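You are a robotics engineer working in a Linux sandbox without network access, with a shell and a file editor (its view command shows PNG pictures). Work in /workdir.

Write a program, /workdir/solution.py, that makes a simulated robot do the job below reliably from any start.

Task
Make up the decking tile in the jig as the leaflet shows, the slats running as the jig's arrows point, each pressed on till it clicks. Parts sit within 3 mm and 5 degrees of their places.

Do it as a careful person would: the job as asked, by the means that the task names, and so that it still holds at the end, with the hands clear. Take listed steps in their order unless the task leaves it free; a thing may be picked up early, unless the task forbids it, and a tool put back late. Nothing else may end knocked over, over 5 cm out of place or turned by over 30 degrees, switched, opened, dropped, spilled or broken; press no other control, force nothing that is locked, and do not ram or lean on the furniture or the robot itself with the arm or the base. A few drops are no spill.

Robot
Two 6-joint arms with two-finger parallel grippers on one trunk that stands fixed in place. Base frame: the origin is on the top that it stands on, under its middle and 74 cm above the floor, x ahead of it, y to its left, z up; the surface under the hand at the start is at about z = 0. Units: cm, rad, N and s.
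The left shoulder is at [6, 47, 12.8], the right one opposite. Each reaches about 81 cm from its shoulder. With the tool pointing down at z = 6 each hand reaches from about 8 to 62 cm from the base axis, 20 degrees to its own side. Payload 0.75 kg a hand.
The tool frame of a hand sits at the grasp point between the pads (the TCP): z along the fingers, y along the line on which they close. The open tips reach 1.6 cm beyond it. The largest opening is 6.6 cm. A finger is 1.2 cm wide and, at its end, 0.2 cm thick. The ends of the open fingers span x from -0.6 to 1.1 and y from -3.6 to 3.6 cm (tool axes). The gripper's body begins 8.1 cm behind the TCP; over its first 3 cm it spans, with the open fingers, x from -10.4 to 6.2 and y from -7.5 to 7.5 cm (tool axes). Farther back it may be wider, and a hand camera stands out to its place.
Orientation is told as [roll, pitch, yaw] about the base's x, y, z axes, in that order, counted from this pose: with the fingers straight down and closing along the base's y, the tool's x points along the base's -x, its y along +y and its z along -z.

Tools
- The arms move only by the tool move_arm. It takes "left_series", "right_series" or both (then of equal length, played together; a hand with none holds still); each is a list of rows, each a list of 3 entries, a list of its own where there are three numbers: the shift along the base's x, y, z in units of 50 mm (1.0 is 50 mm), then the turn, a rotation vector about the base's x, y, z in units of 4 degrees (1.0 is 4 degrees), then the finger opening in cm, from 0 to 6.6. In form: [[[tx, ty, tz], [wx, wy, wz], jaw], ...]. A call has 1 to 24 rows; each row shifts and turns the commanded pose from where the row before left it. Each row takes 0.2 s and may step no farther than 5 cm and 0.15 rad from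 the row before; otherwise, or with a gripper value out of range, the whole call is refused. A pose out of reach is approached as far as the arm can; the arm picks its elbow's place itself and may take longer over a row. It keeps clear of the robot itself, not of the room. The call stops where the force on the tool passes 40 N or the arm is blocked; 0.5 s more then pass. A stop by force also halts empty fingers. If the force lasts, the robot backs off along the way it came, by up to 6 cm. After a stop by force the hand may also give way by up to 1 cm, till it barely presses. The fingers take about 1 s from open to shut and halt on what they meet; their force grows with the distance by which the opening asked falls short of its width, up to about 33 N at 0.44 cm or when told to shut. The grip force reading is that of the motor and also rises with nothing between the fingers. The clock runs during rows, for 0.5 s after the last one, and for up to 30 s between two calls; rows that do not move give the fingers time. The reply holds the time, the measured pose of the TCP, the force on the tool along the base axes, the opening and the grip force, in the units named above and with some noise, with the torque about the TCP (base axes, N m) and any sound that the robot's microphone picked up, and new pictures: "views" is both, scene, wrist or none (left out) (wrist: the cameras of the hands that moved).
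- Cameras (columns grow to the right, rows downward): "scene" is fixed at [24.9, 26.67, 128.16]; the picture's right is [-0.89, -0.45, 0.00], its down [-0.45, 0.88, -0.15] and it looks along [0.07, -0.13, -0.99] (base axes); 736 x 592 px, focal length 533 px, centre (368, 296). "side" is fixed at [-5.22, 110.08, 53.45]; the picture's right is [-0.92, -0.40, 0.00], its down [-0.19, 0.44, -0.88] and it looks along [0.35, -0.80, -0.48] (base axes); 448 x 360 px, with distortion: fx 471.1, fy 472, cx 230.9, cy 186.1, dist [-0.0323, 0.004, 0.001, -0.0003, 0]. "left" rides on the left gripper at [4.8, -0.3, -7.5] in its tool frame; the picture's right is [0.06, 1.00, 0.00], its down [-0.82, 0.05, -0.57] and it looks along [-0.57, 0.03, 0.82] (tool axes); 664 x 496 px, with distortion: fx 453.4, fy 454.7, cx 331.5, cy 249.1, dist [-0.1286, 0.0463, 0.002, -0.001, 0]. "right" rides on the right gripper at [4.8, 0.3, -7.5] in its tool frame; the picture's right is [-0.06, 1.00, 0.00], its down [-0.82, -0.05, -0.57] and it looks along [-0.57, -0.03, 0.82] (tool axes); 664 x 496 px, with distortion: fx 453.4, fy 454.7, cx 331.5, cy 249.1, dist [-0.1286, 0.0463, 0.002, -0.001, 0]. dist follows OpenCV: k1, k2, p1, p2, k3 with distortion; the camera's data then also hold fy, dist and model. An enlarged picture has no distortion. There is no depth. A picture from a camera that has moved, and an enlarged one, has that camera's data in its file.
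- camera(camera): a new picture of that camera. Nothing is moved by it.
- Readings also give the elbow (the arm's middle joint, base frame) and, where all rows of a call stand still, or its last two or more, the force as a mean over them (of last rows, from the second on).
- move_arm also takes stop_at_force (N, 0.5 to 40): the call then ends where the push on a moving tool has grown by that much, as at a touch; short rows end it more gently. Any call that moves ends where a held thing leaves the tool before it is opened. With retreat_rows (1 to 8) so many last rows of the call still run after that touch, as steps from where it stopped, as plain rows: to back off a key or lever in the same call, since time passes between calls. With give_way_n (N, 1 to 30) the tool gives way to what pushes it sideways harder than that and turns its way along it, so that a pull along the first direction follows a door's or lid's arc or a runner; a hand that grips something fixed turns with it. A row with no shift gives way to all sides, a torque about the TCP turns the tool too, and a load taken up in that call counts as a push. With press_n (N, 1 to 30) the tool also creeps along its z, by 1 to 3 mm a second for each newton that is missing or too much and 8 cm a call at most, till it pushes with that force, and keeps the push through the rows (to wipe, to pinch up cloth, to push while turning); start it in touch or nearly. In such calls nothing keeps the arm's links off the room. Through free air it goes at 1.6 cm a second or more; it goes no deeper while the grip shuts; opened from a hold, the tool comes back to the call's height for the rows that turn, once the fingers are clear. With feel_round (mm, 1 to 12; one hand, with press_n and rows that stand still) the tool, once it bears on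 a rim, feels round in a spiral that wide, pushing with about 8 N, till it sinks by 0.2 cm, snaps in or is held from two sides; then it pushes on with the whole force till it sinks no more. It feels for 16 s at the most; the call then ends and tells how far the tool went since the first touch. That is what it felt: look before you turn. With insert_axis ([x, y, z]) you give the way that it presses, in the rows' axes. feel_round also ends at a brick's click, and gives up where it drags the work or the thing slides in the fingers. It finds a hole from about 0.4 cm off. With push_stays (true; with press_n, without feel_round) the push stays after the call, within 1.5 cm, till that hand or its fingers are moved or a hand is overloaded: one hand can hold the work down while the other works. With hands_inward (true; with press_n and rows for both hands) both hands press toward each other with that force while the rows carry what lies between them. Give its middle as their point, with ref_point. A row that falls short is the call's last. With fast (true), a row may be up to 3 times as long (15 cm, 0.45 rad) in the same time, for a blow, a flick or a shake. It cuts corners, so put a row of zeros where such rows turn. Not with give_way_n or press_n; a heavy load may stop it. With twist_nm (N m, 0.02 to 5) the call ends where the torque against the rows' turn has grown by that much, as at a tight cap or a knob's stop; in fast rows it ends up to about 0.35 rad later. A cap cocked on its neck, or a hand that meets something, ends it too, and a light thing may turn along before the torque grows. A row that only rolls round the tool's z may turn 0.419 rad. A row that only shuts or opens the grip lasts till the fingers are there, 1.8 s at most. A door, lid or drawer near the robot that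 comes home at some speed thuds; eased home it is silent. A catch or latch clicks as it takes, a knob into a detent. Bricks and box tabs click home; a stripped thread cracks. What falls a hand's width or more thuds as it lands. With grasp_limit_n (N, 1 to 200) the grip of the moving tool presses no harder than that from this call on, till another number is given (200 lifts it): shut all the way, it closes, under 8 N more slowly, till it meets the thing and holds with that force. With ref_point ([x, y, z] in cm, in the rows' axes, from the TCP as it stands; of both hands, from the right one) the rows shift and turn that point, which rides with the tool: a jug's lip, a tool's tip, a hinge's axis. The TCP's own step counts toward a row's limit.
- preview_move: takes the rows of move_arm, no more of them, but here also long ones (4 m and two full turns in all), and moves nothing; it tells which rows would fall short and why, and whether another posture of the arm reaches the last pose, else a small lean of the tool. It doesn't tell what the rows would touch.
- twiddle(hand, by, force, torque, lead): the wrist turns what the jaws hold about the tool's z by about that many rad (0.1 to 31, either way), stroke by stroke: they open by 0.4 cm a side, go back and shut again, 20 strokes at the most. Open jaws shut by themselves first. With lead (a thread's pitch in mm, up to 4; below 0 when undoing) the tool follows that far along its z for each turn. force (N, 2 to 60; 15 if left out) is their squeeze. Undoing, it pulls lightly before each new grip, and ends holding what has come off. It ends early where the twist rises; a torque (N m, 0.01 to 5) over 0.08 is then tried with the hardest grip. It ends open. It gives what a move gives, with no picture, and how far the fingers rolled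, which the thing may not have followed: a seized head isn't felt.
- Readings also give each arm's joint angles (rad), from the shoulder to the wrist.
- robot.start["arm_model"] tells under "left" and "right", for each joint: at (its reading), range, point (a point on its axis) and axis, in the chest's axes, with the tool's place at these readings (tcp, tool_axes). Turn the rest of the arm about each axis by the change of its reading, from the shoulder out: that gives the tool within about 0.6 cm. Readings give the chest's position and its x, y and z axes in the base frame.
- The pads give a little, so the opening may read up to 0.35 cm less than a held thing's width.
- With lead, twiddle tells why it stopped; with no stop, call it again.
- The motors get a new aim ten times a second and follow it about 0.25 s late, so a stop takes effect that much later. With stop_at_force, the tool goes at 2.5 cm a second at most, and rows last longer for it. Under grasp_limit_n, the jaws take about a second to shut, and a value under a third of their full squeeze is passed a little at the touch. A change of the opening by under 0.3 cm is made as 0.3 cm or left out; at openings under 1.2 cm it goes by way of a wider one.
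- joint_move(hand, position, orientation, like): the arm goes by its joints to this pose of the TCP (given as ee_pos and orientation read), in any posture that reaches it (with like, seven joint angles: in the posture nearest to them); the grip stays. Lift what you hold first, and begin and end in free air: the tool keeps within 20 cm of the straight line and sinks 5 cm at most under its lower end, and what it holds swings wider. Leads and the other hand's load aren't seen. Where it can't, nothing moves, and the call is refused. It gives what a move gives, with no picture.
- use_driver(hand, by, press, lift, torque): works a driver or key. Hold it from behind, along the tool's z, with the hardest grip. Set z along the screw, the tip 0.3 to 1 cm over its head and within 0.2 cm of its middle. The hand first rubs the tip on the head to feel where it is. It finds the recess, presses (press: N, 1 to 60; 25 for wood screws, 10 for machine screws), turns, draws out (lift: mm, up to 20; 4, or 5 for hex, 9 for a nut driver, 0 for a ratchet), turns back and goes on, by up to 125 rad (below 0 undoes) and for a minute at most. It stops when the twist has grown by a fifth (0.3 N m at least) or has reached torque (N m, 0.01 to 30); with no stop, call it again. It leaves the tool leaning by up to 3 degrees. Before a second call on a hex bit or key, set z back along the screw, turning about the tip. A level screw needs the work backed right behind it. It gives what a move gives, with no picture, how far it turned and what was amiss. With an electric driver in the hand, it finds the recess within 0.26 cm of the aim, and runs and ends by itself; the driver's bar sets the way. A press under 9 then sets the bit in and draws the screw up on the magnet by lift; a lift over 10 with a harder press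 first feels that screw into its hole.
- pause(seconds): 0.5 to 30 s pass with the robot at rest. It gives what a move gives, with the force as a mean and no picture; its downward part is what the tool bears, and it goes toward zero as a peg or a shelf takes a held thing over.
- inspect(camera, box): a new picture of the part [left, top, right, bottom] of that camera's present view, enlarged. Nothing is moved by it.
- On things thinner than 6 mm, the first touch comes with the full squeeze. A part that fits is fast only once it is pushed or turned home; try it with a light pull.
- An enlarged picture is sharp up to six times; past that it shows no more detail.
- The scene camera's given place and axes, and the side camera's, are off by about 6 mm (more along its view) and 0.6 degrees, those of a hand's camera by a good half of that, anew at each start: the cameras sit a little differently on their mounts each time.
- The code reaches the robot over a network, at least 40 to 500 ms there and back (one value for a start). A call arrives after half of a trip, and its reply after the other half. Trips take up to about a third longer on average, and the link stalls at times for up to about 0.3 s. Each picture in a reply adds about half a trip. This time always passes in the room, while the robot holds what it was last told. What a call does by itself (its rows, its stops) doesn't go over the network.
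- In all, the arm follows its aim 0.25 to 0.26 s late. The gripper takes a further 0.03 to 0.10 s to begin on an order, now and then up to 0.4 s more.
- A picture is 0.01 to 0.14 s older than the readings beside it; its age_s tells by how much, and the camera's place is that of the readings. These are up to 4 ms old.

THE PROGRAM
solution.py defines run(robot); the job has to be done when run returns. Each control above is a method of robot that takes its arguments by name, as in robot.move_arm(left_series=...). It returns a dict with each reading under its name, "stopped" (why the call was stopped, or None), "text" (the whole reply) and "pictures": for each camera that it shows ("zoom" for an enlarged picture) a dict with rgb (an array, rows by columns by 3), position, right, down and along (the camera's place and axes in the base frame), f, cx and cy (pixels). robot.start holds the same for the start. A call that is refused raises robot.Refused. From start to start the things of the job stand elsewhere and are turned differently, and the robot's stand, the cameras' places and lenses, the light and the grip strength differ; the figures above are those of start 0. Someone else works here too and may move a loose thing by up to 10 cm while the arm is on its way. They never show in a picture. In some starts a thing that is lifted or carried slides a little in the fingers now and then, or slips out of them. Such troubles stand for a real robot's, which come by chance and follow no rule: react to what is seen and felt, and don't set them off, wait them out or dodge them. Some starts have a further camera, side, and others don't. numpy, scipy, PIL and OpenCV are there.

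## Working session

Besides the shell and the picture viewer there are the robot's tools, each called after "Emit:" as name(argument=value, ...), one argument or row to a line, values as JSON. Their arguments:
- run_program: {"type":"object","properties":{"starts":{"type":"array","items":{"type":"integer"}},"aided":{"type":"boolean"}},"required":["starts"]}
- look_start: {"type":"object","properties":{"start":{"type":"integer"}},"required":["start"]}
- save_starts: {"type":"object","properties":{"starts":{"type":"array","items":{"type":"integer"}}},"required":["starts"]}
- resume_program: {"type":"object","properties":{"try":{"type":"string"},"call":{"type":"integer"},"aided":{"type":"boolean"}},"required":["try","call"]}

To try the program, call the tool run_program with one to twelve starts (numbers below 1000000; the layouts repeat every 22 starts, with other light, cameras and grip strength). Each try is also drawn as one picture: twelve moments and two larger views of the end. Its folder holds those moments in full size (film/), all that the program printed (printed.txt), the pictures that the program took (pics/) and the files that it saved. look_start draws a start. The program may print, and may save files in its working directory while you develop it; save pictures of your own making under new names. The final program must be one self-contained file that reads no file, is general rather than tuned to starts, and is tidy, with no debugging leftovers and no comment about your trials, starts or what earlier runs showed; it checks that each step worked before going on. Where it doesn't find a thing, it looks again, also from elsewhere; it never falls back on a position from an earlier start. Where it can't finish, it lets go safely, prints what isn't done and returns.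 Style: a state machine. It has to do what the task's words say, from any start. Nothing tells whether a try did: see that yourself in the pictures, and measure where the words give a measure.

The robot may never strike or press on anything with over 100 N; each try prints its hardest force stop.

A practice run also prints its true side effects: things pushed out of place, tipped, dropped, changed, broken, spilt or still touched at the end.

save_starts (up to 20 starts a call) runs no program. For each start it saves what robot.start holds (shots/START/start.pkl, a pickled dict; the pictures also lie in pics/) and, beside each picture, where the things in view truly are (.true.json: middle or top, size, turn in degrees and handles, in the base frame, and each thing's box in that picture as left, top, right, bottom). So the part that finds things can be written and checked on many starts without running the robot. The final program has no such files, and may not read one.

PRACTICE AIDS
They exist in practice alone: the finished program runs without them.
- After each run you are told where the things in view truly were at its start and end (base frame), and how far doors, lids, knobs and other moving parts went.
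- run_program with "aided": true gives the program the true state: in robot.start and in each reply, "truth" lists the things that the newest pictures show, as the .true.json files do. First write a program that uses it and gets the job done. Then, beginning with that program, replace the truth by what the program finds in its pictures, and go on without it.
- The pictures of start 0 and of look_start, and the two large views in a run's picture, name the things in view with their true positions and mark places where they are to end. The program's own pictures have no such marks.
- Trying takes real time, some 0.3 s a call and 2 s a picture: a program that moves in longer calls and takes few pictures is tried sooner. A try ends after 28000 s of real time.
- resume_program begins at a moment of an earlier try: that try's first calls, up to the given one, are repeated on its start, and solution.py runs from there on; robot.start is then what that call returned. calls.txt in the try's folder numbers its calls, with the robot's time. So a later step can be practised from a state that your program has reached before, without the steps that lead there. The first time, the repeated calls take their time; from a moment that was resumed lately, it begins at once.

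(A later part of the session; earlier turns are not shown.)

```bash
cd /workdir; head -90 runs/004_start0/printed.txt | grep -v '^right\|^chest\|^left_'; ls runs/004_start0/pics; tail -3 runs/004_start0/calls.txt; python3 -c "
import cv2,numpy as np,glob
f=sorted(glob.glob('runs/004_start0/pics/*left.png'))[1:]
cv2.imwrite('tmp/a.png',np.hstack([cv2.imread(x) for x in f]))"
```

```text
/workdir/runs/004_start0 True 2 3.13.15 (main, Aug  5 2026, 12:25:43) [GCC 15.3.0]
1.0 [32.33, 26.54, 27.37] [0.01, 0.01, -0.002] [2.5, -2.1, 2.8] [0.661, -0.066, 0.0, 1.497, 0.0, 1.726, 0.658] None rt 0.47
time_s: 1.0
left joints allow a turn about the tool's z of: [3.665, -2.269]
['stopped', 'text', 'time_s', 'left_ee_pos', 'left_orientation', 'left_wrist_force', 'left_mean force', 'left_ft_torque', 'left_grip_width', 'left_finger_force', 'left_joint angles', 'left_elbow', 'right_ee_pos', 'right_orientation', 'right_wrist_force', 'right_mean force', 'right_ft_torque', 'right_grip_width', 'right_finger_force', 'right_joint angles', 'right_elbow', "left joints allow a turn about the tool's z of", 'chest position', 'chest axes', 'pictures']
2.1 [32.33, 26.54, 27.36] [0.01, 0.01, -0.002] [2.2, -1.3, 3.3] [0.661, -0.066, 0.0, 1.497, 0.0, 1.726, 0.658] None rt 0.49
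3.2 [32.32, 26.54, 27.35] [0.01, 0.01, -0.002] [2.0, -1.1, 2.2] [0.661, -0.066, 0.0, 1.497, 0.0, 1.726, 0.658] None rt 0.52
move to 38,10,10
6.1 [37.97, 10.58, 10.13] [0.017, 0.012, -0.004] [-6.2, 7.4, -0.8] [0.852, 0.497, 0.0, 1.283, -0.002, 1.384, 0.846] None rt 1.20
7.2 [38.01, 10.53, 10.12] [0.016, 0.012, -0.004] [-6.2, 6.8, -0.7] [0.852, 0.499, 0.0, 1.281, -0.002, 1.382, 0.848] None rt 0.73
8.3 [38.03, 10.53, 10.15] [0.016, 0.01, -0.004] [-5.6, 7.5, -0.5] [0.852, 0.499, 0.0, 1.279, -0.002, 1.382, 0.848] None rt 0.45
small x
9.4 [38.1, 10.41, 10.09] [0.016, 0.01, -0.004] [-7.6, 8.2, -1.3] [0.852, 0.503, 0.0, 1.274, -0.002, 1.382, 0.848] None rt 0.42
10.6 [38.19, 10.32, 10.13] [0.012, 0.009, -0.003] [-8.5, 7.4, -1.5] [0.852, 0.504, 0.0, 1.269, -0.002, 1.382, 0.848] None rt 0.51
11.7 [38.2, 10.3, 10.05] [0.014, 0.009, -0.004] [-8.4, 8.4, -0.8] [0.852, 0.506, 0.0, 1.269, -0.002, 1.382, 0.848] None rt 0.42
12.8 [38.37, 10.22, 10.09] [0.012, 0.007, -0.002] [-7.8, 8.7, -2.6] [0.85, 0.511, 0.0, 1.258, -0.002, 1.386, 0.848] None rt 0.68
13.9 [38.49, 10.19, 10.08] [0.012, 0.007, -0.002] [-8.5, 8.5, -2.3] [0.848, 0.515, 0.0, 1.255, -0.002, 1.386, 0.846] None rt 0.44
15.0 [38.59, 10.22, 10.13] [0.012, 0.007, -0.002] [-8.3, 7.6, -1.6] [0.846, 0.517, 0.0, 1.25, -0.002, 1.389, 0.845] None rt 0.46
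small -x
16.3 [38.61, 10.2, 10.14] [0.012, 0.007, -0.002] [-5.9, 8.3, -1.1] [0.846, 0.518, 0.0, 1.248, -0.002, 1.389, 0.845] None rt 0.46
17.4 [38.62, 10.2, 10.14] [0.012, 0.007, -0.002] [-0.2, -0.3, 1.0] [0.846, 0.518, 0.0, 1.248, -0.002, 1.389, 0.845] None rt 0.42
18.5 [38.6, 10.2, 10.13] [0.012, 0.007, -0.002] [1.4, -1.2, 1.2] [0.846, 0.518, 0.0, 1.248, -0.002, 1.389, 0.845] None rt 0.85
19.6 [38.52, 10.23, 10.03] [0.014, 0.009, -0.002] [5.1, -5.4, 2.4] [0.846, 0.518, 0.0, 1.251, -0.002, 1.389, 0.845] None rt 0.61
20.7 [38.51, 10.23, 10.02] [0.014, 0.01, -0.002] [4.8, -4.6, 1.7] [0.846, 0.518, 0.0, 1.251, -0.002, 1.389, 0.845] None rt 0.53
21.8 [38.4, 10.2, 10.01] [0.016, 0.01, -0.003] [5.0, -5.1, 3.0] [0.85, 0.518, 0.0, 1.253, -0.002, 1.389, 0.846] None rt 0.49
22.9 [38.34, 10.27, 9.85] [0.019, 0.012, -0.002] [5.7, -6.2, 1.1] [0.85, 0.518, 0.0, 1.258, -0.002, 1.389, 0.848] None rt 0.47
24.0 [38.21, 10.22, 9.77] [0.019, 0.014, -0.002] [6.6, -6.3, 1.5] [0.852, 0.517, 0.0, 1.262, -0.002, 1.388, 0.85] None rt 0.66
small y
25.1 [38.12, 10.31, 9.5] [0.023, 0.016, -0.002] [6.7, -7.5, 1.1] [0.852, 0.517, 0.0, 1.271, -0.002, 1.381, 0.85] None rt 0.48
26.2 [38.03, 10.4, 9.36] [0.025, 0.019, -0.002] [8.1, -10.0, 0.4] [0.852, 0.517, 0.0, 1.278, -0.002, 1.379, 0.85] None rt 0.50
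27.3 [38.02, 10.41, 9.36] [0.025, 0.019, -0.002] [8.1, -9.7, -0.3] [0.852, 0.517, 0.0, 1.278, -0.002, 1.379, 0.85] None rt 0.40
28.4 [37.95, 10.53, 9.24] [0.026, 0.021, -0.002] [10.0, -10.8, 0.7] [0.852, 0.515, 0.0, 1.285, -0.002, 1.377, 0.85] None rt 0.40
29.5 [37.95, 10.63, 9.29] [0.026, 0.019, -0.002] [8.2, -10.9, 0.3] [0.852, 0.511, 0.0, 1.29, -0.002, 1.375, 0.85] None rt 0.69
30.6 [37.93, 10.69, 9.23] [0.026, 0.021, -0.002] [8.9, -10.5, -0.2] [0.85, 0.51, 0.0, 1.295, -0.002, 1.372, 0.848] None rt 0.45
small -y
31.8 [37.94, 10.72, 9.23] [0.026, 0.019, -0.002] [5.5, -5.5, -1.2] [0.85, 0.508, 0.0, 1.295, -0.002, 1.372, 0.848] None rt 0.44
32.9 [37.94, 10.71, 9.26] [0.026, 0.019, -0.002] [0.6, 0.0, -2.6] [0.85, 0.508, 0.0, 1.295, -0.002, 1.372, 0.848] None rt 0.43
34.0 [37.94, 10.72, 9.29] [0.026, 0.019, -0.002] [-1.6, 2.6, -4.0] [0.85, 0.508, 0.0, 1.295, -0.002, 1.372, 0.848] None rt 0.44
35.1 [38.03, 10.59, 9.52] [0.021, 0.016, -0.001] [-4.1, 4.1, -3.9] [0.85, 0.506, 0.0, 1.288, -0.002, 1.374, 0.848] None rt 0.72
36.2 [37.91, 10.47, 9.55] [0.021, 0.014, -0.003] [-0.9, 1.6, -2.3] [0.853, 0.506, 0.0, 1.286, -0.002, 1.374, 0.85] None rt 0.45
37.3 [37.96, 10.4, 9.7] [0.019, 0.014, -0.003] [-4.5, 5.4, -3.4] [0.853, 0.506, 0.0, 1.281, -0.002, 1.377, 0.85] None rt 0.44
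38.5 [37.94, 10.35, 9.76] [0.018, 0.012, -0.002] [-4.5, 6.1, -2.2] [0.855, 0.506, 0.0, 1.279, -0.002, 1.377, 0.852] None rt 0.44
39.5 [37.95, 10.33, 9.79] [0.018, 0.012, -0.002] [-4.4, 5.6, -1.7] [0.855, 0.506, 0.0, 1.279, -0.002, 1.377, 0.852] None rt 0.43
small z
40.7 [38.0, 10.24, 10.03] [0.018, 0.01, -0.002] [-4.7, 7.0, -2.2] [0.855, 0.506, 0.0, 1.271, -0.002, 1.386, 0.852] None rt 0.75
41.8 [37.94, 10.23, 10.16] [0.019, 0.012, -0.002] [-4.5, 5.7, -3.3] [0.857, 0.506, 0.0, 1.267, -0.002, 1.393, 0.853] None rt 0.58
42.9 [37.99, 10.15, 10.36] [0.017, 0.012, -0.003] [-4.8, 6.3, -2.3] [0.857, 0.506, 0.0, 1.258, -0.002, 1.398, 0.853] None rt 0.43
44.0 [38.0, 10.16, 10.52] [0.017, 0.012, -0.003] [-4.8, 5.7, -2.6] [0.857, 0.506, 0.0, 1.253, -0.002, 1.403, 0.853] None rt 0.44
45.2 [38.0, 10.15, 10.68] [0.019, 0.012, -0.004] [-4.9, 4.7, -2.7] [0.857, 0.508, 0.0, 1.248, -0.002, 1.41, 0.853] None rt 0.41
46.3 [38.0, 10.13, 10.83] [0.021, 0.014, -0.004] [-4.5, 5.9, -2.9] [0.857, 0.508, 0.0, 1.243, -0.002, 1.417, 0.853] None rt 0.67
47.4 [38.0, 10.16, 10.99] [0.021, 0.016, -0.004] [-4.1, 5.0, -3.3] [0.857, 0.508, 0.0, 1.237, -0.002, 1.424, 0.853] None rt 0.40
48.5 [37.98, 10.18, 11.02] [0.023, 0.016, -0.004] [-1.5, 2.0, -3.2] [0.857, 0.506, 0.0, 1.236, -0.002, 1.426, 0.853] None rt 0.40
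small -z
49.6 [37.99, 10.17, 11.04] [0.023, 0.016, -0.004] [-1.9, 1.1, -1.5] [0.857, 0.506, 0.0, 1.236, -0.002, 1.426, 0.853] None rt 0.44
50.7 [38.03, 10.09, 11.06] [0.02, 0.012, -0.003] [1.9, -1.1, 0.7] [0.857, 0.506, 0.0, 1.236, -0.002, 1.422, 0.853] None rt 0.41
51.9 [38.08, 10.0, 11.07] [0.014, 0.009, -0.002] [2.2, -3.3, 1.0] [0.857, 0.506, 0.0, 1.236, -0.002, 1.415, 0.855] None rt 0.78
53.0 [38.07, 9.97, 11.05] [0.014, 0.009, -0.003] [0.7, -0.2, 1.5] [0.859, 0.506, 0.0, 1.236, -0.002, 1.414, 0.855] None rt 0.47
54.1 [38.11, 9.9, 10.89] [0.011, 0.005, -0.003] [2.4, -1.8, 2.7] [0.859, 0.506, 0.0, 1.241, -0.002, 1.405, 0.855] None rt 0.48
55.2 [38.05, 9.98, 10.57] [0.012, 0.007, -0.004] [3.3, -3.9, 3.0] [0.859, 0.506, 0.0, 1.251, -0.002, 1.396, 0.855] None rt 0.46
56.3 [38.06, 9.97, 10.54] [0.011, 0.005, -0.004] [1.9, -2.0, 3.2] [0.859, 0.506, 0.0, 1.253, -0.002, 1.395, 0.855] None rt 0.50
57.4 [38.09, 9.96, 10.4] [0.009, 0.005, -0.004] [2.4, -3.4, 3.2] [0.859, 0.506, 0.0, 1.257, -0.002, 1.389, 0.855] None rt 0.71
yaw
58.5 [38.03, 10.02, 10.24] [0.014, 0.009, 0.01] [-5.3, 5.7, -1.1] [0.859, 0.51, 0.0, 1.258, -0.002, 1.391, 0.869] None rt 0.53
59.6 [38.01, 9.99, 10.22] [0.014, 0.011, 0.028] [1.9, -1.9, 2.2] [0.859, 0.51, 0.0, 1.258, 0.0, 1.391, 0.887] None rt 0.70
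60.7 [38.01, 9.98, 10.2] [0.014, 0.009, 0.044] [0.5, -1.1, 2.8] [0.859, 0.51, 0.0, 1.258, 0.0, 1.389, 0.902] None rt 0.48
61.8 [38.04, 10.01, 10.16] [0.014, 0.007, 0.063] [0.1, -0.1, 1.5] [0.859, 0.51, 0.0, 1.258, -0.002, 1.389, 0.92] None rt 0.48
62.9 [38.04, 10.02, 10.15] [0.016, 0.007, 0.057] [1.6, -0.8, 0.8] [0.859, 0.511, 0.0, 1.26, -0.002, 1.389, 0.916] None rt 0.70
64.1 [38.05, 10.03, 10.13] [0.016, 0.007, 0.04] [0.7, -1.0, 1.2] [0.859, 0.511, 0.0, 1.26, -0.003, 1.389, 0.897] None rt 0.48
65.3 [38.05, 10.04, 10.12] [0.016, 0.009, 0.019] [0.2, -1.2, 1.8] [0.859, 0.511, 0.0, 1.26, -0.003, 1.389, 0.878] None rt 0.48
66.5 [38.0, 10.0, 10.11] [0.014, 0.012, -0.002] [-2.8, 3.8, -1.0] [0.857, 0.511, 0.0, 1.26, 0.0, 1.389, 0.855] None rt 0.46
000_left.json
000_left.png
000_right.json
000_right.png
000_scene.json
000_scene.png
000_side.json
000_side.png
070_left.json
070_left.png
072_left.json
072_left.png
59 68.0 s move_arm
60 69.7 s move_arm
61 70.3 s preview_move
```

View /workdir/tmp/a.png

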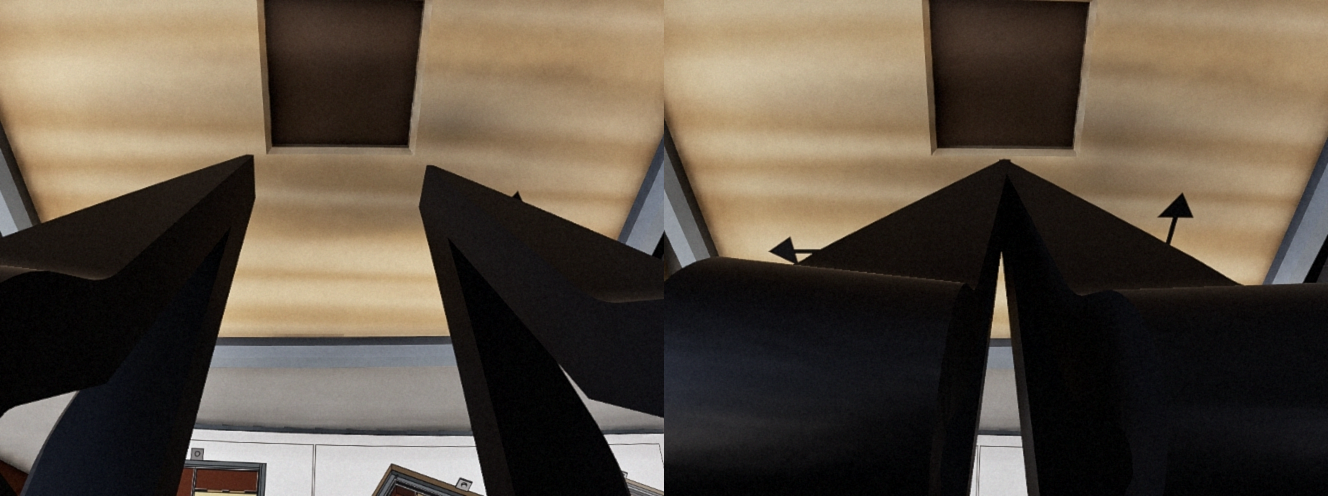

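```bash
mkdir -p /workdir/dev; cd /workdir
cat > dev/kin.py <<'E'
import numpy as np
from scipy.spatial.transform import Rotation as Rot
L1,L2,L3,OFF=30.594,30.0,19.97,0.1974
DOWN=np.diag([-1.,1,-1])
def rx(a): c,s=np.cos(a),np.sin(a); return np.array([[1,0,0],[0,c,-s],[0,s,c]])
def ry(a): c,s=np.cos(a),np.sin(a); return np.array([[c,0,s],[0,1,0],[-s,0,c]])
def rz(a): c,s=np.cos(a),np.sin(a); return np.array([[c,-s,0],[s,c,0],[0,0,1]])
def tf(R=None,p=(0,0,0)):
    T=np.eye(4); T[:3,3]=p
    if R is not None: T[:3,:3]=R
    return T
def inv(T): return tf(T[:3,:3].T,-T[:3,:3].T@T[:3,3])
def rv(R): return Rot.from_matrix(R).as_rotvec()
def rm(v): return Rot.from_rotvec(v).as_matrix()
SH={'left':np.array([6,47,12.8]),'right':np.array([6,-47,12.8])}
def joints(r,h):
    q=np.array(r[h+'_joint angles'])[[0,1,3,4,5,6]]
    if h=='left': q[[0,3,5]]*=-1
    return q
def fk(h,q):
    A=rz(q[0]); e=SH[h]+A@ry(q[1]+OFF)@[0,0,L1]; B=A@ry(q[1]+q[2]); w=e+B@[0,0,L2]
    R=B@rz(q[3])@ry(q[4])@rz(q[5])
    return tf(R,w+R[:,2]*L3)
def ik(h,T):
    w=T[:3,3]-T[:3,2]*L3-SH[h]; d=np.linalg.norm(w)
    if d>L1+L2-1e-3: return None
    q0=np.arctan2(w[1],w[0]); g=np.arctan2(np.hypot(*w[:2]),w[2])
    a=g-np.arccos((L1**2+d*d-L2**2)/(2*L1*d)); b=g+np.arccos((L2**2+d*d-L1**2)/(2*L2*d))
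    M=(rz(q0)@ry(b)).T@T[:3,:3]
    return np.array([q0,a-OFF,b-a+OFF,np.arctan2(M[1,2],M[0,2]),np.arccos(M[2,2]),np.arctan2(M[2,1],-M[2,0])])
def read(r,h): return tf(Rot.from_euler('xyz',r[h+'_orientation']).as_matrix()@DOWN,r[h+'_ee_pos'])
def pose(x,y,z,yaw=0,pitch=0,roll=0): return tf(rz(np.radians(yaw))@ry(np.radians(pitch))@rx(np.radians(roll))@DOWN,(x,y,z))
E
cat > dev/expl.py <<'E'
import pickle,numpy as np
from kin import *
class Ex:
    def __init__(s,robot):
        s.robot=robot; s.r=robot.start; s.log=[]
        s.cmd={h:tf(DOWN,np.array(s.r[h+'_ee_pos'])+[0,0,.5]) for h in SH}
        s.jaw={h:6.6 for h in SH}
    def go(s,h,T,jaw=None,step=3.5,tag='',hold=0,**k):
        if jaw is not None: s.jaw[h]=jaw
        d=T[:3,3]-s.cmd[h][:3,3]; w=rv(T[:3,:3]@s.cmd[h][:3,:3].T)
        n=max(1,int(np.ceil(max(np.linalg.norm(d)/step,np.linalg.norm(w)/.14))))
        rows=[[list(d/n/5),list(np.degrees(w)/n/4),s.jaw[h]]]*n+[[[0,0,0],[0,0,0],s.jaw[h]]]*hold
        while len(rows)>24:
            s.robot.move_arm(**{h+'_series':rows[:24]}); rows=rows[24:]
        s.r=s.robot.move_arm(**{h+'_series':rows},**k); s.cmd[h]=T.copy()
        s.log.append(dict(h=h,cmd=T.copy(),r=s.r,tag=tag))
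        if s.r['stopped']: print('STOP',tag,s.r['stopped'])
        return s.r
    def cam(s,c,tag=''):
        r=s.robot.camera(camera=c); s.log.append(dict(h=c,r=r,tag=tag,cmd=None)); return r
    def save(s): pickle.dump(s.log,open('log.pkl','wb'))
E
cat > solution.py <<'E'
import sys; sys.path.insert(0,'/workdir/dev')
from expl import *
def run(robot):
    e=Ex(robot); h='left'
    for hh in SH: print(np.round(inv(fk(hh,joints(e.r,hh)))@read(e.r,hh),3), ik(hh,read(e.r,hh)),joints(e.r,hh))
    e.go('right',pose(25,-60,25))
    e.go('left',pose(25,60,25)); r=e.cam('scene','scene'); print({k:v for k,v in r.items() if k!='pictures'})
    e.go(h,pose(30,30,25))
    for (x,y,z,yaw) in [(33,10,28,0),(32,10,18,0),(38,16,18,-90),(38,4,18,90),(30,18,12,-45),(42,10,8,0),(38,14,8,-90),(30,18,7,0),(46,18,7,0),(46,4,7,-90),(30,2,7,-90),(28,10,7,130),(40,10,5,0)]:
        e.go(h,pose(x,y,z,yaw),tag='jig',views='wrist',hold=2)
    e.go(h,pose(36,14,9,0,-30),tag='jig',views='wrist',hold=2)
    e.go(h,pose(38,10,9,0,25),tag='jig',views='wrist',hold=2)
    for (x,y,z,yaw,p) in [(43,31,13,5,0),(43,31,10,-85,0),(42,31,9,-40,25),(41,31,6,5,-20),(44,31,4,-85,0)]:
        e.go(h,pose(x,y,z,yaw,p),tag='mat',views='wrist',hold=2)
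    e.go(h,pose(40,38,8,-63))
    for (x,y,z,yaw,p) in [(36.5,43.6,5,-63,0),(36.5,43.6,5,27,25),(36.5,43.6,5,27,-25)]:
        e.go(h,pose(x,y,z,yaw,p),tag='joiner',views='wrist',hold=2)
    e.go(h,pose(36,20,12,0))
    e.go(h,pose(38,10,8,0))
    rng=np.random.default_rng(0)
    for i in range(40):
        sc=[.2,.5,1.5,4][i%4]
        if i%4==0: c=np.array([38,10,8])+rng.uniform(-1,1,3)*[7,7,1]; yaw=rng.choice([0,-90]); e.go(h,pose(*c,yaw),tag='rnd',hold=1,views='wrist')
        c=c+rng.normal(size=3)*sc*.5*[1,1,.5]; c[2]=max(c[2],6)
        e.go(h,pose(*c,yaw),tag='rnd',hold=1,views='wrist')
    e.save()
E
```

```text
(no output)
```

Emit:
run_program(
  starts=[0],
)

```text
start 0: the program ran to its end; ended at 174 s after 81 calls; force stops 0; side effects: none; picture: runs/005_start0/film.png
truly, at the start (base frame, cm): corner joiner middle [36.5, 43.6, 0.9], turned -63.0 degrees; tile mat middle [34.1, 58.9, 1.1], turned 76.0 degrees; tile mat middle [16.4, 27.3, 1.1], turned -120.0 degrees; tile mat middle [41.3, 31.1, 1.1], turned 5.0 degrees; tile mat middle [60.2, 47.6, 1.1], turned 56.0 degrees; dark slat middle [25.5, -12.3, 0.9], turned -87.0 degrees; pale slat middle [5.0, -24.4, 0.9], turned -135.0 degrees; dark slat middle [41.1, -32.9, 0.9], turned 91.0 degrees; dark slat middle [68.3, -15.6, 0.9], turned 32.0 degrees; pale slat middle [51.8, -11.8, 0.9], turned -96.0 degrees; dark slat middle [24.0, -26.9, 0.9], turned -71.0 degrees; dark slat middle [33.1, -13.1, 0.9], turned 78.0 degrees; pale slat middle [44.4, -12.2, 0.9], turned -103.0 degrees; dark slat middle [10.1, -5.7, 0.9], turned 66.0 degrees; dark slat middle [71.7, -31.8, 0.9], turned -54.0 degrees; pale slat middle [17.8, 9.5, 0.9], turned 88.0 degrees
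truly, at the end (base frame, cm): corner joiner middle [36.5, 43.6, 0.9], turned -63.0 degrees; tile mat middle [34.1, 58.9, 1.1], turned 76.0 degrees; tile mat middle [16.4, 27.3, 1.1], turned -120.0 degrees; tile mat middle [41.3, 31.1, 1.1], turned 5.0 degrees; tile mat middle [60.2, 47.6, 1.1], turned 56.0 degrees; dark slat middle [25.5, -12.3, 0.9], turned -87.0 degrees; pale slat middle [5.0, -24.4, 0.9], turned -135.0 degrees; dark slat middle [41.1, -32.9, 0.9], turned 91.0 degrees; dark slat middle [68.3, -15.6, 0.9], turned 32.0 degrees; pale slat middle [51.8, -11.8, 0.9], turned -96.0 degrees; dark slat middle [24.0, -26.9, 0.9], turned -71.0 degrees; dark slat middle [33.1, -13.1, 0.9], turned 78.0 degrees; pale slat middle [44.4, -12.2, 0.9], turned -103.0 degrees; dark slat middle [10.1, -5.7, 0.9], turned 66.0 degrees; dark slat middle [71.7, -31.8, 0.9], turned -54.0 degrees; pale slat middle [17.8, 9.5, 0.9], turned 88.0 degrees
[[ 1.     0.001 -0.001  0.054]
 [-0.001  1.     0.001  0.049]
 [ 0.001 -0.001  1.     0.003]
 [ 0.     0.     0.     1.   ]] [-0.66189295 -0.06871267  1.4991493   0.00179185  1.72518654 -0.65957982] [-0.661 -0.066  1.496 -0.     1.726 -0.658]
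[[ 1.    -0.002 -0.     0.067]
 [ 0.002  1.    -0.001 -0.019]
 [ 0.     0.001  1.    -0.001]
 [ 0.     0.     0.     1.   ]] [ 1.06046884e+00  3.35845935e-01  9.49726269e-01 -8.47024882e-04
  1.87165180e+00  1.05517516e+00] [1.059 0.337 0.948 0.    1.871 1.052]
{'stopped': None, 'text': 'taken', 'taken': ''}
```

```bash
cd /workdir; cat > tmp/show.py <<'E'
import pickle,sys,cv2,numpy as np
log=pickle.load(open(sys.argv[1]+'/log.pkl','rb'))
L=[l for l in log if l['r']['pictures']]
idx=eval(sys.argv[2]); nc=int(sys.argv[3]); sc=float(sys.argv[4]); g=float(sys.argv[5]) if len(sys.argv)>5 else 1
ims=[]
for i in idx:
    im=list(L[i]['r']['pictures'].values())[0]['rgb']
    im=(255*(im/255.)**g).astype('u1')
    im=cv2.resize(im,(int(664*sc),int(496*sc)),interpolation=cv2.INTER_AREA); cv2.putText(im,str(i),(5,20),0,.7,(0,255,0),2); ims.append(im)
while len(ims)%nc: ims.append(ims[0]*0)
cv2.imwrite('tmp/a.png',np.vstack([np.hstack(ims[k:k+nc]) for k in range(0,len(ims),nc)])[...,::-1])
E
python3 tmp/show.py runs/005_start0 "range(0,24)" 4 0.55 0.7
```

```text
(no output)
```

View /workdir/tmp/a.png

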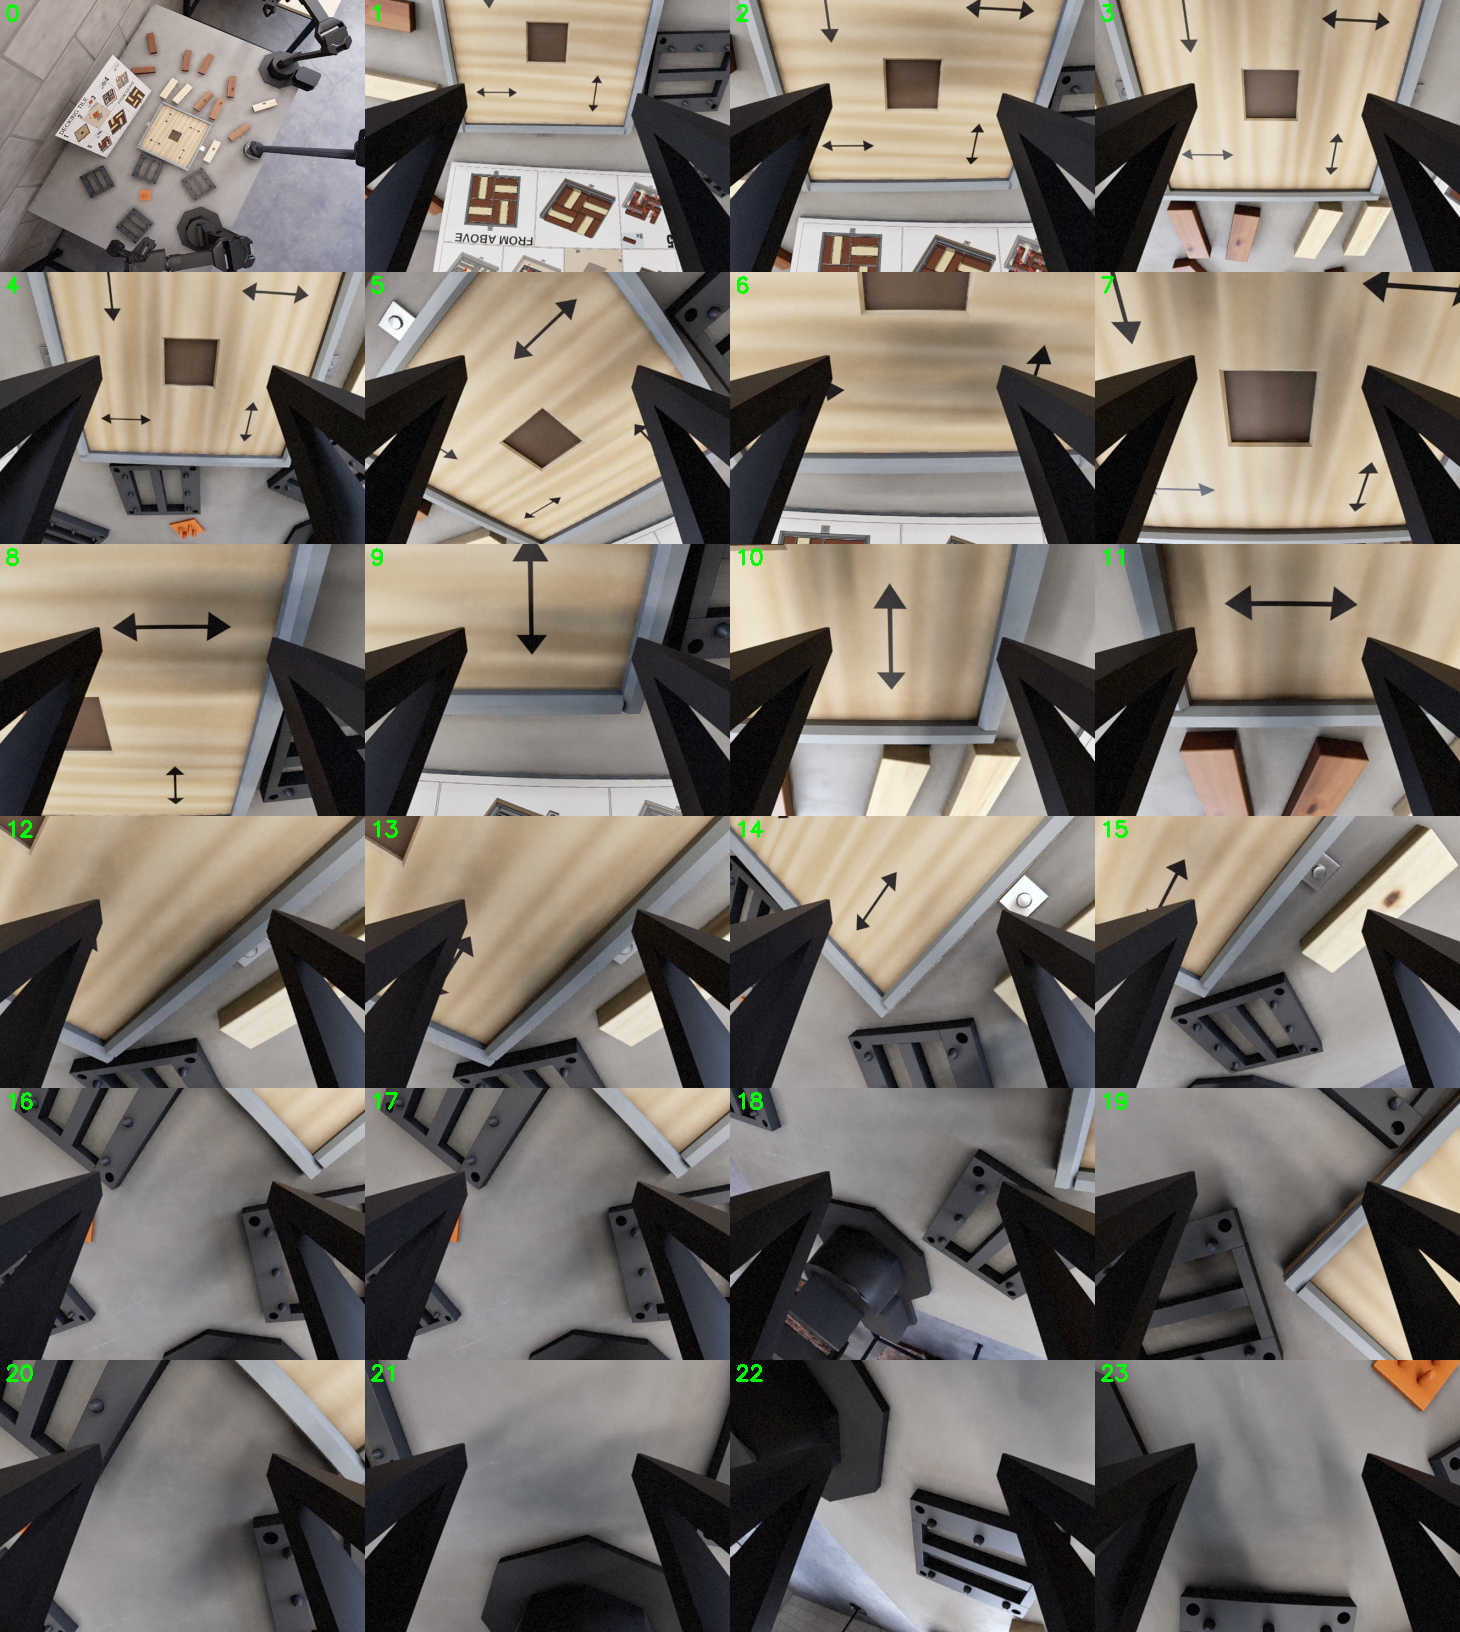

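```bash
cd /workdir; python3 - <<'E'
import pickle,sys; sys.path.insert(0,'dev')
from kin import *
np.set_printoptions(precision=3,suppress=True,linewidth=200)
log=pickle.load(open('runs/005_start0/log.pkl','rb'))
for i,l in enumerate(log[:18]):
    if l['cmd'] is None: continue
    r=l['r'];h=l['h']
    qc=ik(h,l['cmd'])
    print(i,l['cmd'][:3,3],r[h+'_ee_pos'],joints(r,h),(joints(r,h)-qc)*1000 if qc is not None else None,[k for k in r if k not in log[0]['r'] and 'mean' not in k and 'allow' not in k])
print([x for x in log[15]['r']['text'].split('\n') if not x.startswith(('left_','right_'))])
E
```

```text
0 [ 25. -60.  25.] [24.65, -59.72, 24.69] [-0.604 -0.428  1.929  0.005  1.656 -0.609] [-3.95  -3.604 12.583  5.     6.428 -8.95 ] []
1 [25. 60. 25.] [24.82, 59.87, 24.51] [ 0.604 -0.421  1.929 -0.003  1.651  0.606] [ 3.95   3.396 12.583 -3.     1.428  5.95 ] []
3 [30. 30. 25.] [29.79, 30.43, 24.53] [-0.611 -0.218  1.751  0.002  1.627 -0.604] [ 5.297 -2.706 17.63   2.     3.483 12.297] []
4 [33. 10. 28.] [33.19, 10.07, 27.3] [-0.937  0.421  0.829  0.003  1.906 -0.93 ] [ 3.395  6.981 16.255  3.    -8.829 10.395] []
5 [32. 10. 18.] [32.22, 9.98, 16.51] [-0.956  0.358  1.292  0.003  1.524 -0.953] [ 2.259 33.495  0.659  3.    -1.746  5.259] []
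6 [38. 16. 18.] [37.9, 15.88, 16.56] [-0.773  0.33   1.333 -0.002  1.511  0.803] [-3.474 29.826  5.204 -2.    -2.623  1.73 ] []
7 [38.  4. 18.] [38.06, 4.34, 17.15] [-0.927  0.723  0.654 -0.     1.784 -2.492] [  4.027   0.186  29.224  -0.    -10.003   9.823] []
8 [30. 18. 12.] [29.98, 18.02, 11.07] [-0.88   0.143  1.791 -0.     1.239 -0.099] [-0.541 29.977 -5.258 -0.     6.688 -4.939] []
9 [42. 10.  8.] [41.67, 10.29, 7.18] [-0.799  0.616  1.18  -0.     1.36  -0.791] [  0.096   1.221  26.836  -0.    -13.649   8.096] []
10 [38. 14.  8.] [37.94, 14.27, 6.53] [-0.798  0.449  1.487  0.002  1.239  0.77 ] [ 2.782 32.426 -1.283  2.     2.265 -0.015] []
11 [30. 18.  7.] [30.0, 18.2, 6.11] [-0.876  0.208  1.88  -0.     1.084 -0.871] [ 3.459 28.556 -7.349 -0.     9.2    8.459] []
12 [46. 18.  7.] [45.66, 18.38, 6.23] [-0.625  0.546  1.335  0.002  1.278 -0.63 ] [ 2.308  3.961 21.259  2.    -7.812 -2.692] []
13 [46.  4.  7.] [45.93, 4.24, 6.03] [-0.82   1.063  0.382 -0.     1.717  0.75 ] [  1.527   2.814  30.175  -0.    -12.581   0.731] []
14 [30.  2.  7.] [29.86, 2.02, 5.25] [-1.084  0.644  1.197  0.002  1.339  0.492] [ -3.161  44.522 -17.146   2.     11.032   2.043] []
15 [28. 10.  7.] [27.89, 10.1, 5.71] [-1.035  0.375  1.641 -0.002  1.162  2.983] [-0.639 36.843 -8.268 -2.     7.832  3.104] []
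16 [40. 10.  5.] [28.18, 10.26, 5.75] [-1.03   0.374  1.641  0.005  1.161  3.056] [-202.373 -219.141  346.338    5.     -92.79  3883.627] ['left hand out of reach, approached as far as the arm can']
17 [36. 14.  9.] [24.59, 13.84, 10.13] [-1.318  0.089  1.993  0.602  1.033  2.466] [-292.4   -128.556  135.183    7.809  164.075 3837.182] []
['time_s: 55.0', "left joints allow a turn about the tool's z of: [0.0, -5.934]", 'chest position: [0.02, 0.01, 12.79]', 'chest axes: [[1.0, 0.0, 0.0], [0.0, 1.0, 0.0], [0.0, 0.0, 1.0]]']
```

```bash
cd /workdir; cat > dev/expl.py <<'E'
import pickle,numpy as np
from kin import *
class Ex:
    def __init__(s,robot):
        s.robot=robot; s.r=robot.start; s.log=[]
        s.cmd={h:tf(DOWN,np.array(s.r[h+'_ee_pos'])+[0,0,.6]) for h in SH}
        s.jaw={h:6.6 for h in SH}
    def go(s,h,T,jaw=None,step=3.5,tag='',hold=0,**k):
        if jaw is not None: s.jaw[h]=jaw
        q0,q1=ik(h,s.cmd[h]),ik(h,T)
        assert abs(q1[5])<3.03,q1
        n=1
        while True:
            Ts=[fk(h,q0+(q1-q0)*i/n) for i in range(n+1)]
            st=[(b[:3,3]-a[:3,3],rv(b[:3,:3]@a[:3,:3].T)) for a,b in zip(Ts,Ts[1:])]
            if all(np.linalg.norm(d)<step and np.linalg.norm(w)<.145 for d,w in st): break
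            n+=1
        rows=[[list(d/5),list(np.degrees(w)/4),s.jaw[h]] for d,w in st]+[[[0,0,0],[0,0,0],s.jaw[h]]]*hold
        while len(rows)>24:
            s.robot.move_arm(**{h+'_series':rows[:24]}); rows=rows[24:]
        s.r=s.robot.move_arm(**{h+'_series':rows},**k); s.cmd[h]=T.copy()
        s.log.append(dict(h=h,cmd=T.copy(),r=s.r,tag=tag))
        if s.r['stopped']: print('STOP',tag,s.r['stopped'])
        for k in s.r:
            if 'reach' in k: print(tag,k,s.r[k])
        return s.r
    def cam(s,c,tag=''):
        r=s.robot.camera(camera=c); s.log.append(dict(h=c,r=r,tag=tag,cmd=None)); return r
    def save(s): pickle.dump(s.log,open('log.pkl','wb'))
E
cat > solution.py <<'E'
import sys; sys.path.insert(0,'/workdir/dev')
from expl import *
def run(robot):
    e=Ex(robot); h='left'
    e.go('right',pose(25,-60,25))
    for (x,y,z,yaw,p) in [(43,31,13,5,0),(43,31,10,-85,0),(42,31,9,-40,25),(41,31,6,5,-20),(41.3,33,4.5,-85,0),(41.3,31,5,5,25)]:
        e.go(h,pose(x,y,z,yaw,p),tag='mat',views='wrist',hold=2)
    e.go(h,pose(40,38,8,-63))
    for (x,y,z,yaw,p) in [(36.5,43.6,5,-63,0),(36.5,43.6,5,27,25),(36.5,43.6,5,27,-25)]:
        e.go(h,pose(x,y,z,yaw,p),tag='joiner',views='wrist',hold=2)
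    e.go(h,pose(36,20,12,0))
    e.go(h,pose(36,10,7,0,-30),tag='jig',views='wrist',hold=2)
    e.go(h,pose(38,10,7,0,25),tag='jig',views='wrist',hold=2)
    e.go(h,pose(38,10,8,0))
    rng=np.random.default_rng(0)
    for i in range(60):
        sc=[.2,.5,1.5,3][i%4]
        if i%4==0: c=np.array([35,13,13])+rng.uniform(-1,1,3)*[5,5,2]; yaw=rng.choice([0,-90,-45,45]); e.go(h,pose(*c,yaw),tag='rnd',hold=3,views='wrist')
        c=c+rng.normal(size=3)*sc*.5*[1,1,.5]; c[2]=max(c[2],6)
        e.go(h,pose(*c,yaw),tag='rnd',hold=3,views='wrist')
    e.save()
E
```

```text
(no output)
```

Emit:
run_program(
  starts=[0],
)

```text
start 0: the program ran to its end; ended at 213 s after 90 calls; force stops 0; side effects: none; picture: runs/006_start0/film.png
truly, at the start (base frame, cm): corner joiner middle [36.5, 43.6, 0.9], turned -63.0 degrees; tile mat middle [34.1, 58.9, 1.1], turned 76.0 degrees; tile mat middle [16.4, 27.3, 1.1], turned -120.0 degrees; tile mat middle [41.3, 31.1, 1.1], turned 5.0 degrees; tile mat middle [60.2, 47.6, 1.1], turned 56.0 degrees; dark slat middle [25.5, -12.3, 0.9], turned -87.0 degrees; pale slat middle [5.0, -24.4, 0.9], turned -135.0 degrees; dark slat middle [41.1, -32.9, 0.9], turned 91.0 degrees; dark slat middle [68.3, -15.6, 0.9], turned 32.0 degrees; pale slat middle [51.8, -11.8, 0.9], turned -96.0 degrees; dark slat middle [24.0, -26.9, 0.9], turned -71.0 degrees; dark slat middle [33.1, -13.1, 0.9], turned 78.0 degrees; pale slat middle [44.4, -12.2, 0.9], turned -103.0 degrees; dark slat middle [10.1, -5.7, 0.9], turned 66.0 degrees; dark slat middle [71.7, -31.8, 0.9], turned -54.0 degrees; pale slat middle [17.8, 9.5, 0.9], turned 88.0 degrees
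truly, at the end (base frame, cm): corner joiner middle [36.6, 43.8, 0.9], turned -62.0 degrees; tile mat middle [34.1, 58.9, 1.1], turned 76.0 degrees; tile mat middle [16.4, 27.3, 1.1], turned -120.0 degrees; tile mat middle [41.3, 31.1, 1.1], turned 5.0 degrees; tile mat middle [60.2, 47.6, 1.1], turned 56.0 degrees; dark slat middle [25.5, -12.3, 0.9], turned -87.0 degrees; pale slat middle [5.0, -24.4, 0.9], turned -135.0 degrees; dark slat middle [41.1, -32.9, 0.9], turned 91.0 degrees; dark slat middle [68.3, -15.6, 0.9], turned 32.0 degrees; pale slat middle [51.8, -11.8, 0.9], turned -96.0 degrees; dark slat middle [24.0, -26.9, 0.9], turned -71.0 degrees; dark slat middle [33.1, -13.1, 0.9], turned 78.0 degrees; pale slat middle [44.4, -12.2, 0.9], turned -103.0 degrees; dark slat middle [10.1, -5.7, 0.9], turned 66.0 degrees; dark slat middle [71.7, -31.8, 0.9], turned -54.0 degrees; pale slat middle [17.8, 9.5, 0.9], turned 88.0 degrees
```

```bash
cd /workdir; python3 tmp/show.py runs/006_start0 "[1,2,4,6,7,10]" 2 1 0.55
```

```text
(no output)
```

View /workdir/tmp/a.png

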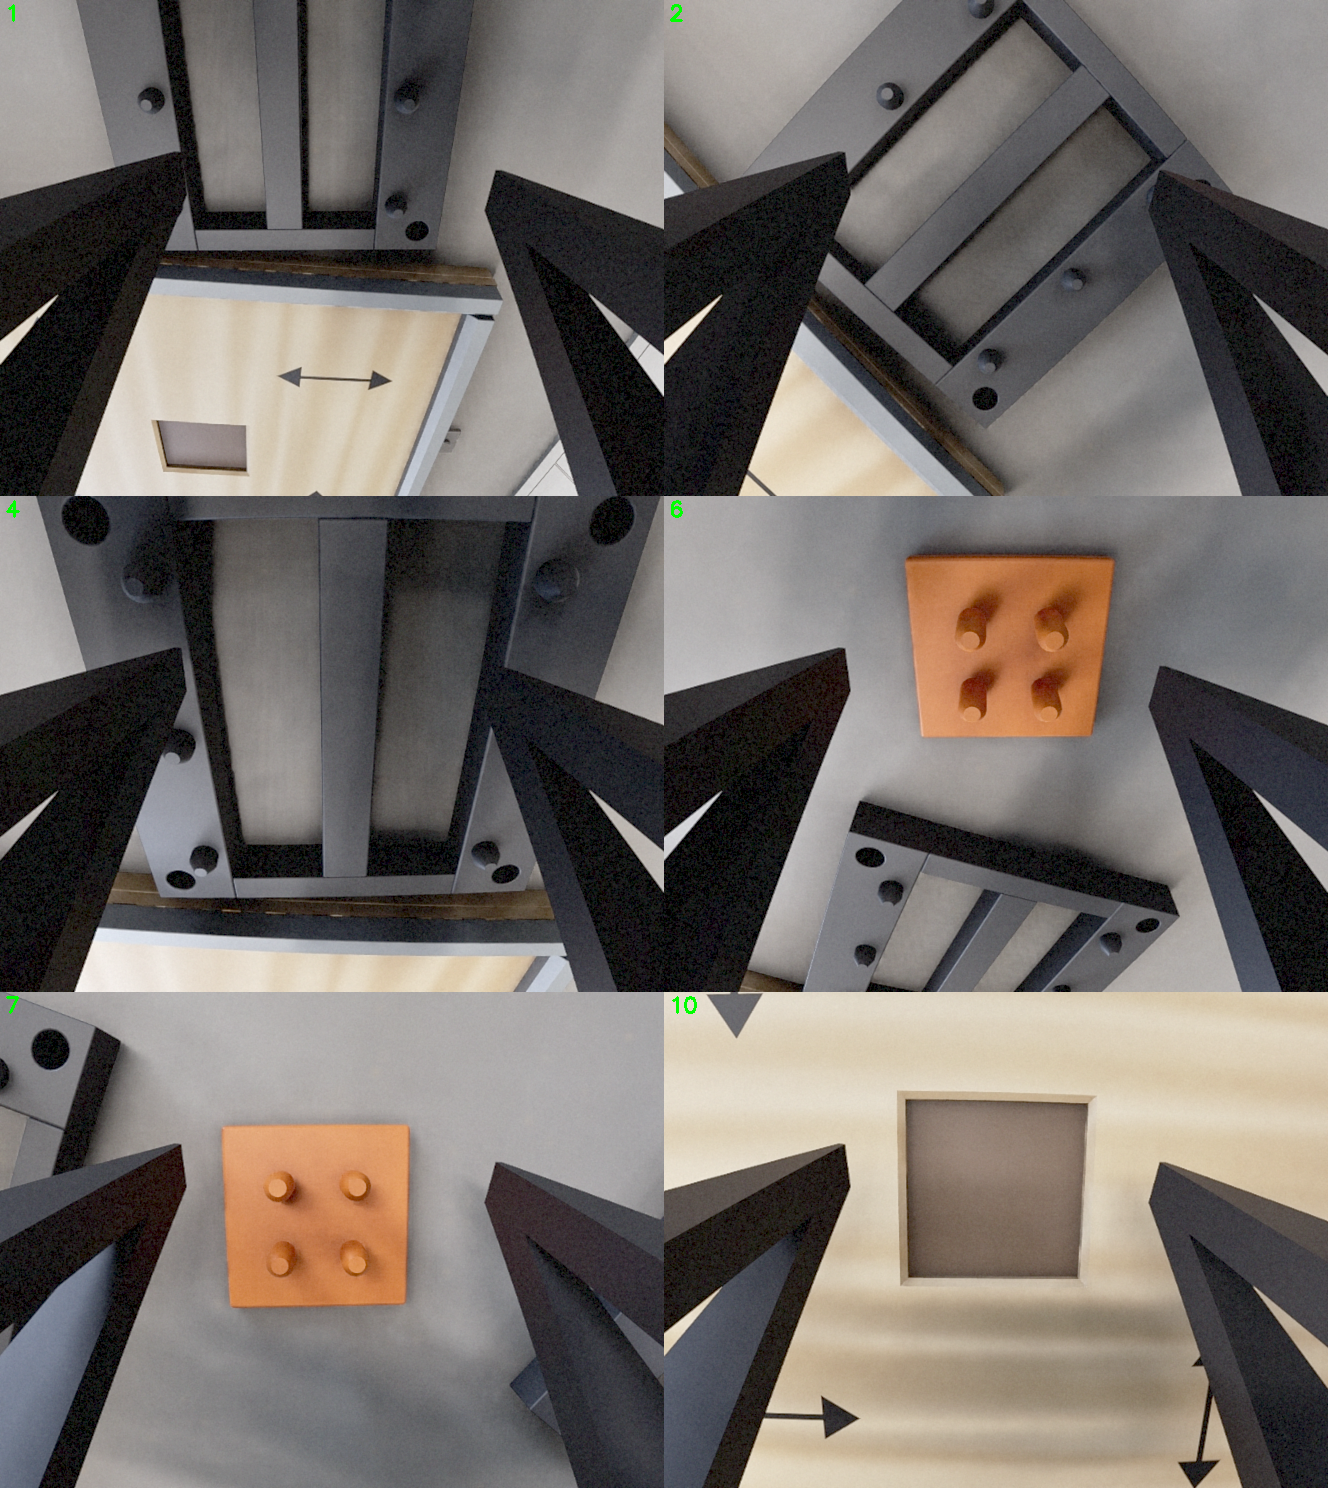

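```bash
cd /workdir; python3 - <<'E'
import cv2,numpy as np,pickle
log=pickle.load(open('runs/006_start0/log.pkl','rb'))
L=[l for l in log if l['r']['pictures'] and l['tag']=='rnd']
a=np.mean([l['r']['pictures']['left']['rgb'] for l in L],0)[...,::-1]
b=cv2.imread('runs/004_start0/pics/070_left.png');c=cv2.imread('runs/004_start0/pics/072_left.png')
def g(im): return (255*np.clip(cv2.GaussianBlur(im.astype('f4'),(0,0),.8)/120.,0,1)**.6).astype('u1')
m=np.vstack([cv2.resize(g(x)[130:],None,fx=2,fy=2) for x in (a,b)])
cv2.imwrite('tmp/a.png',m)
E
```

```text
(no output)
```

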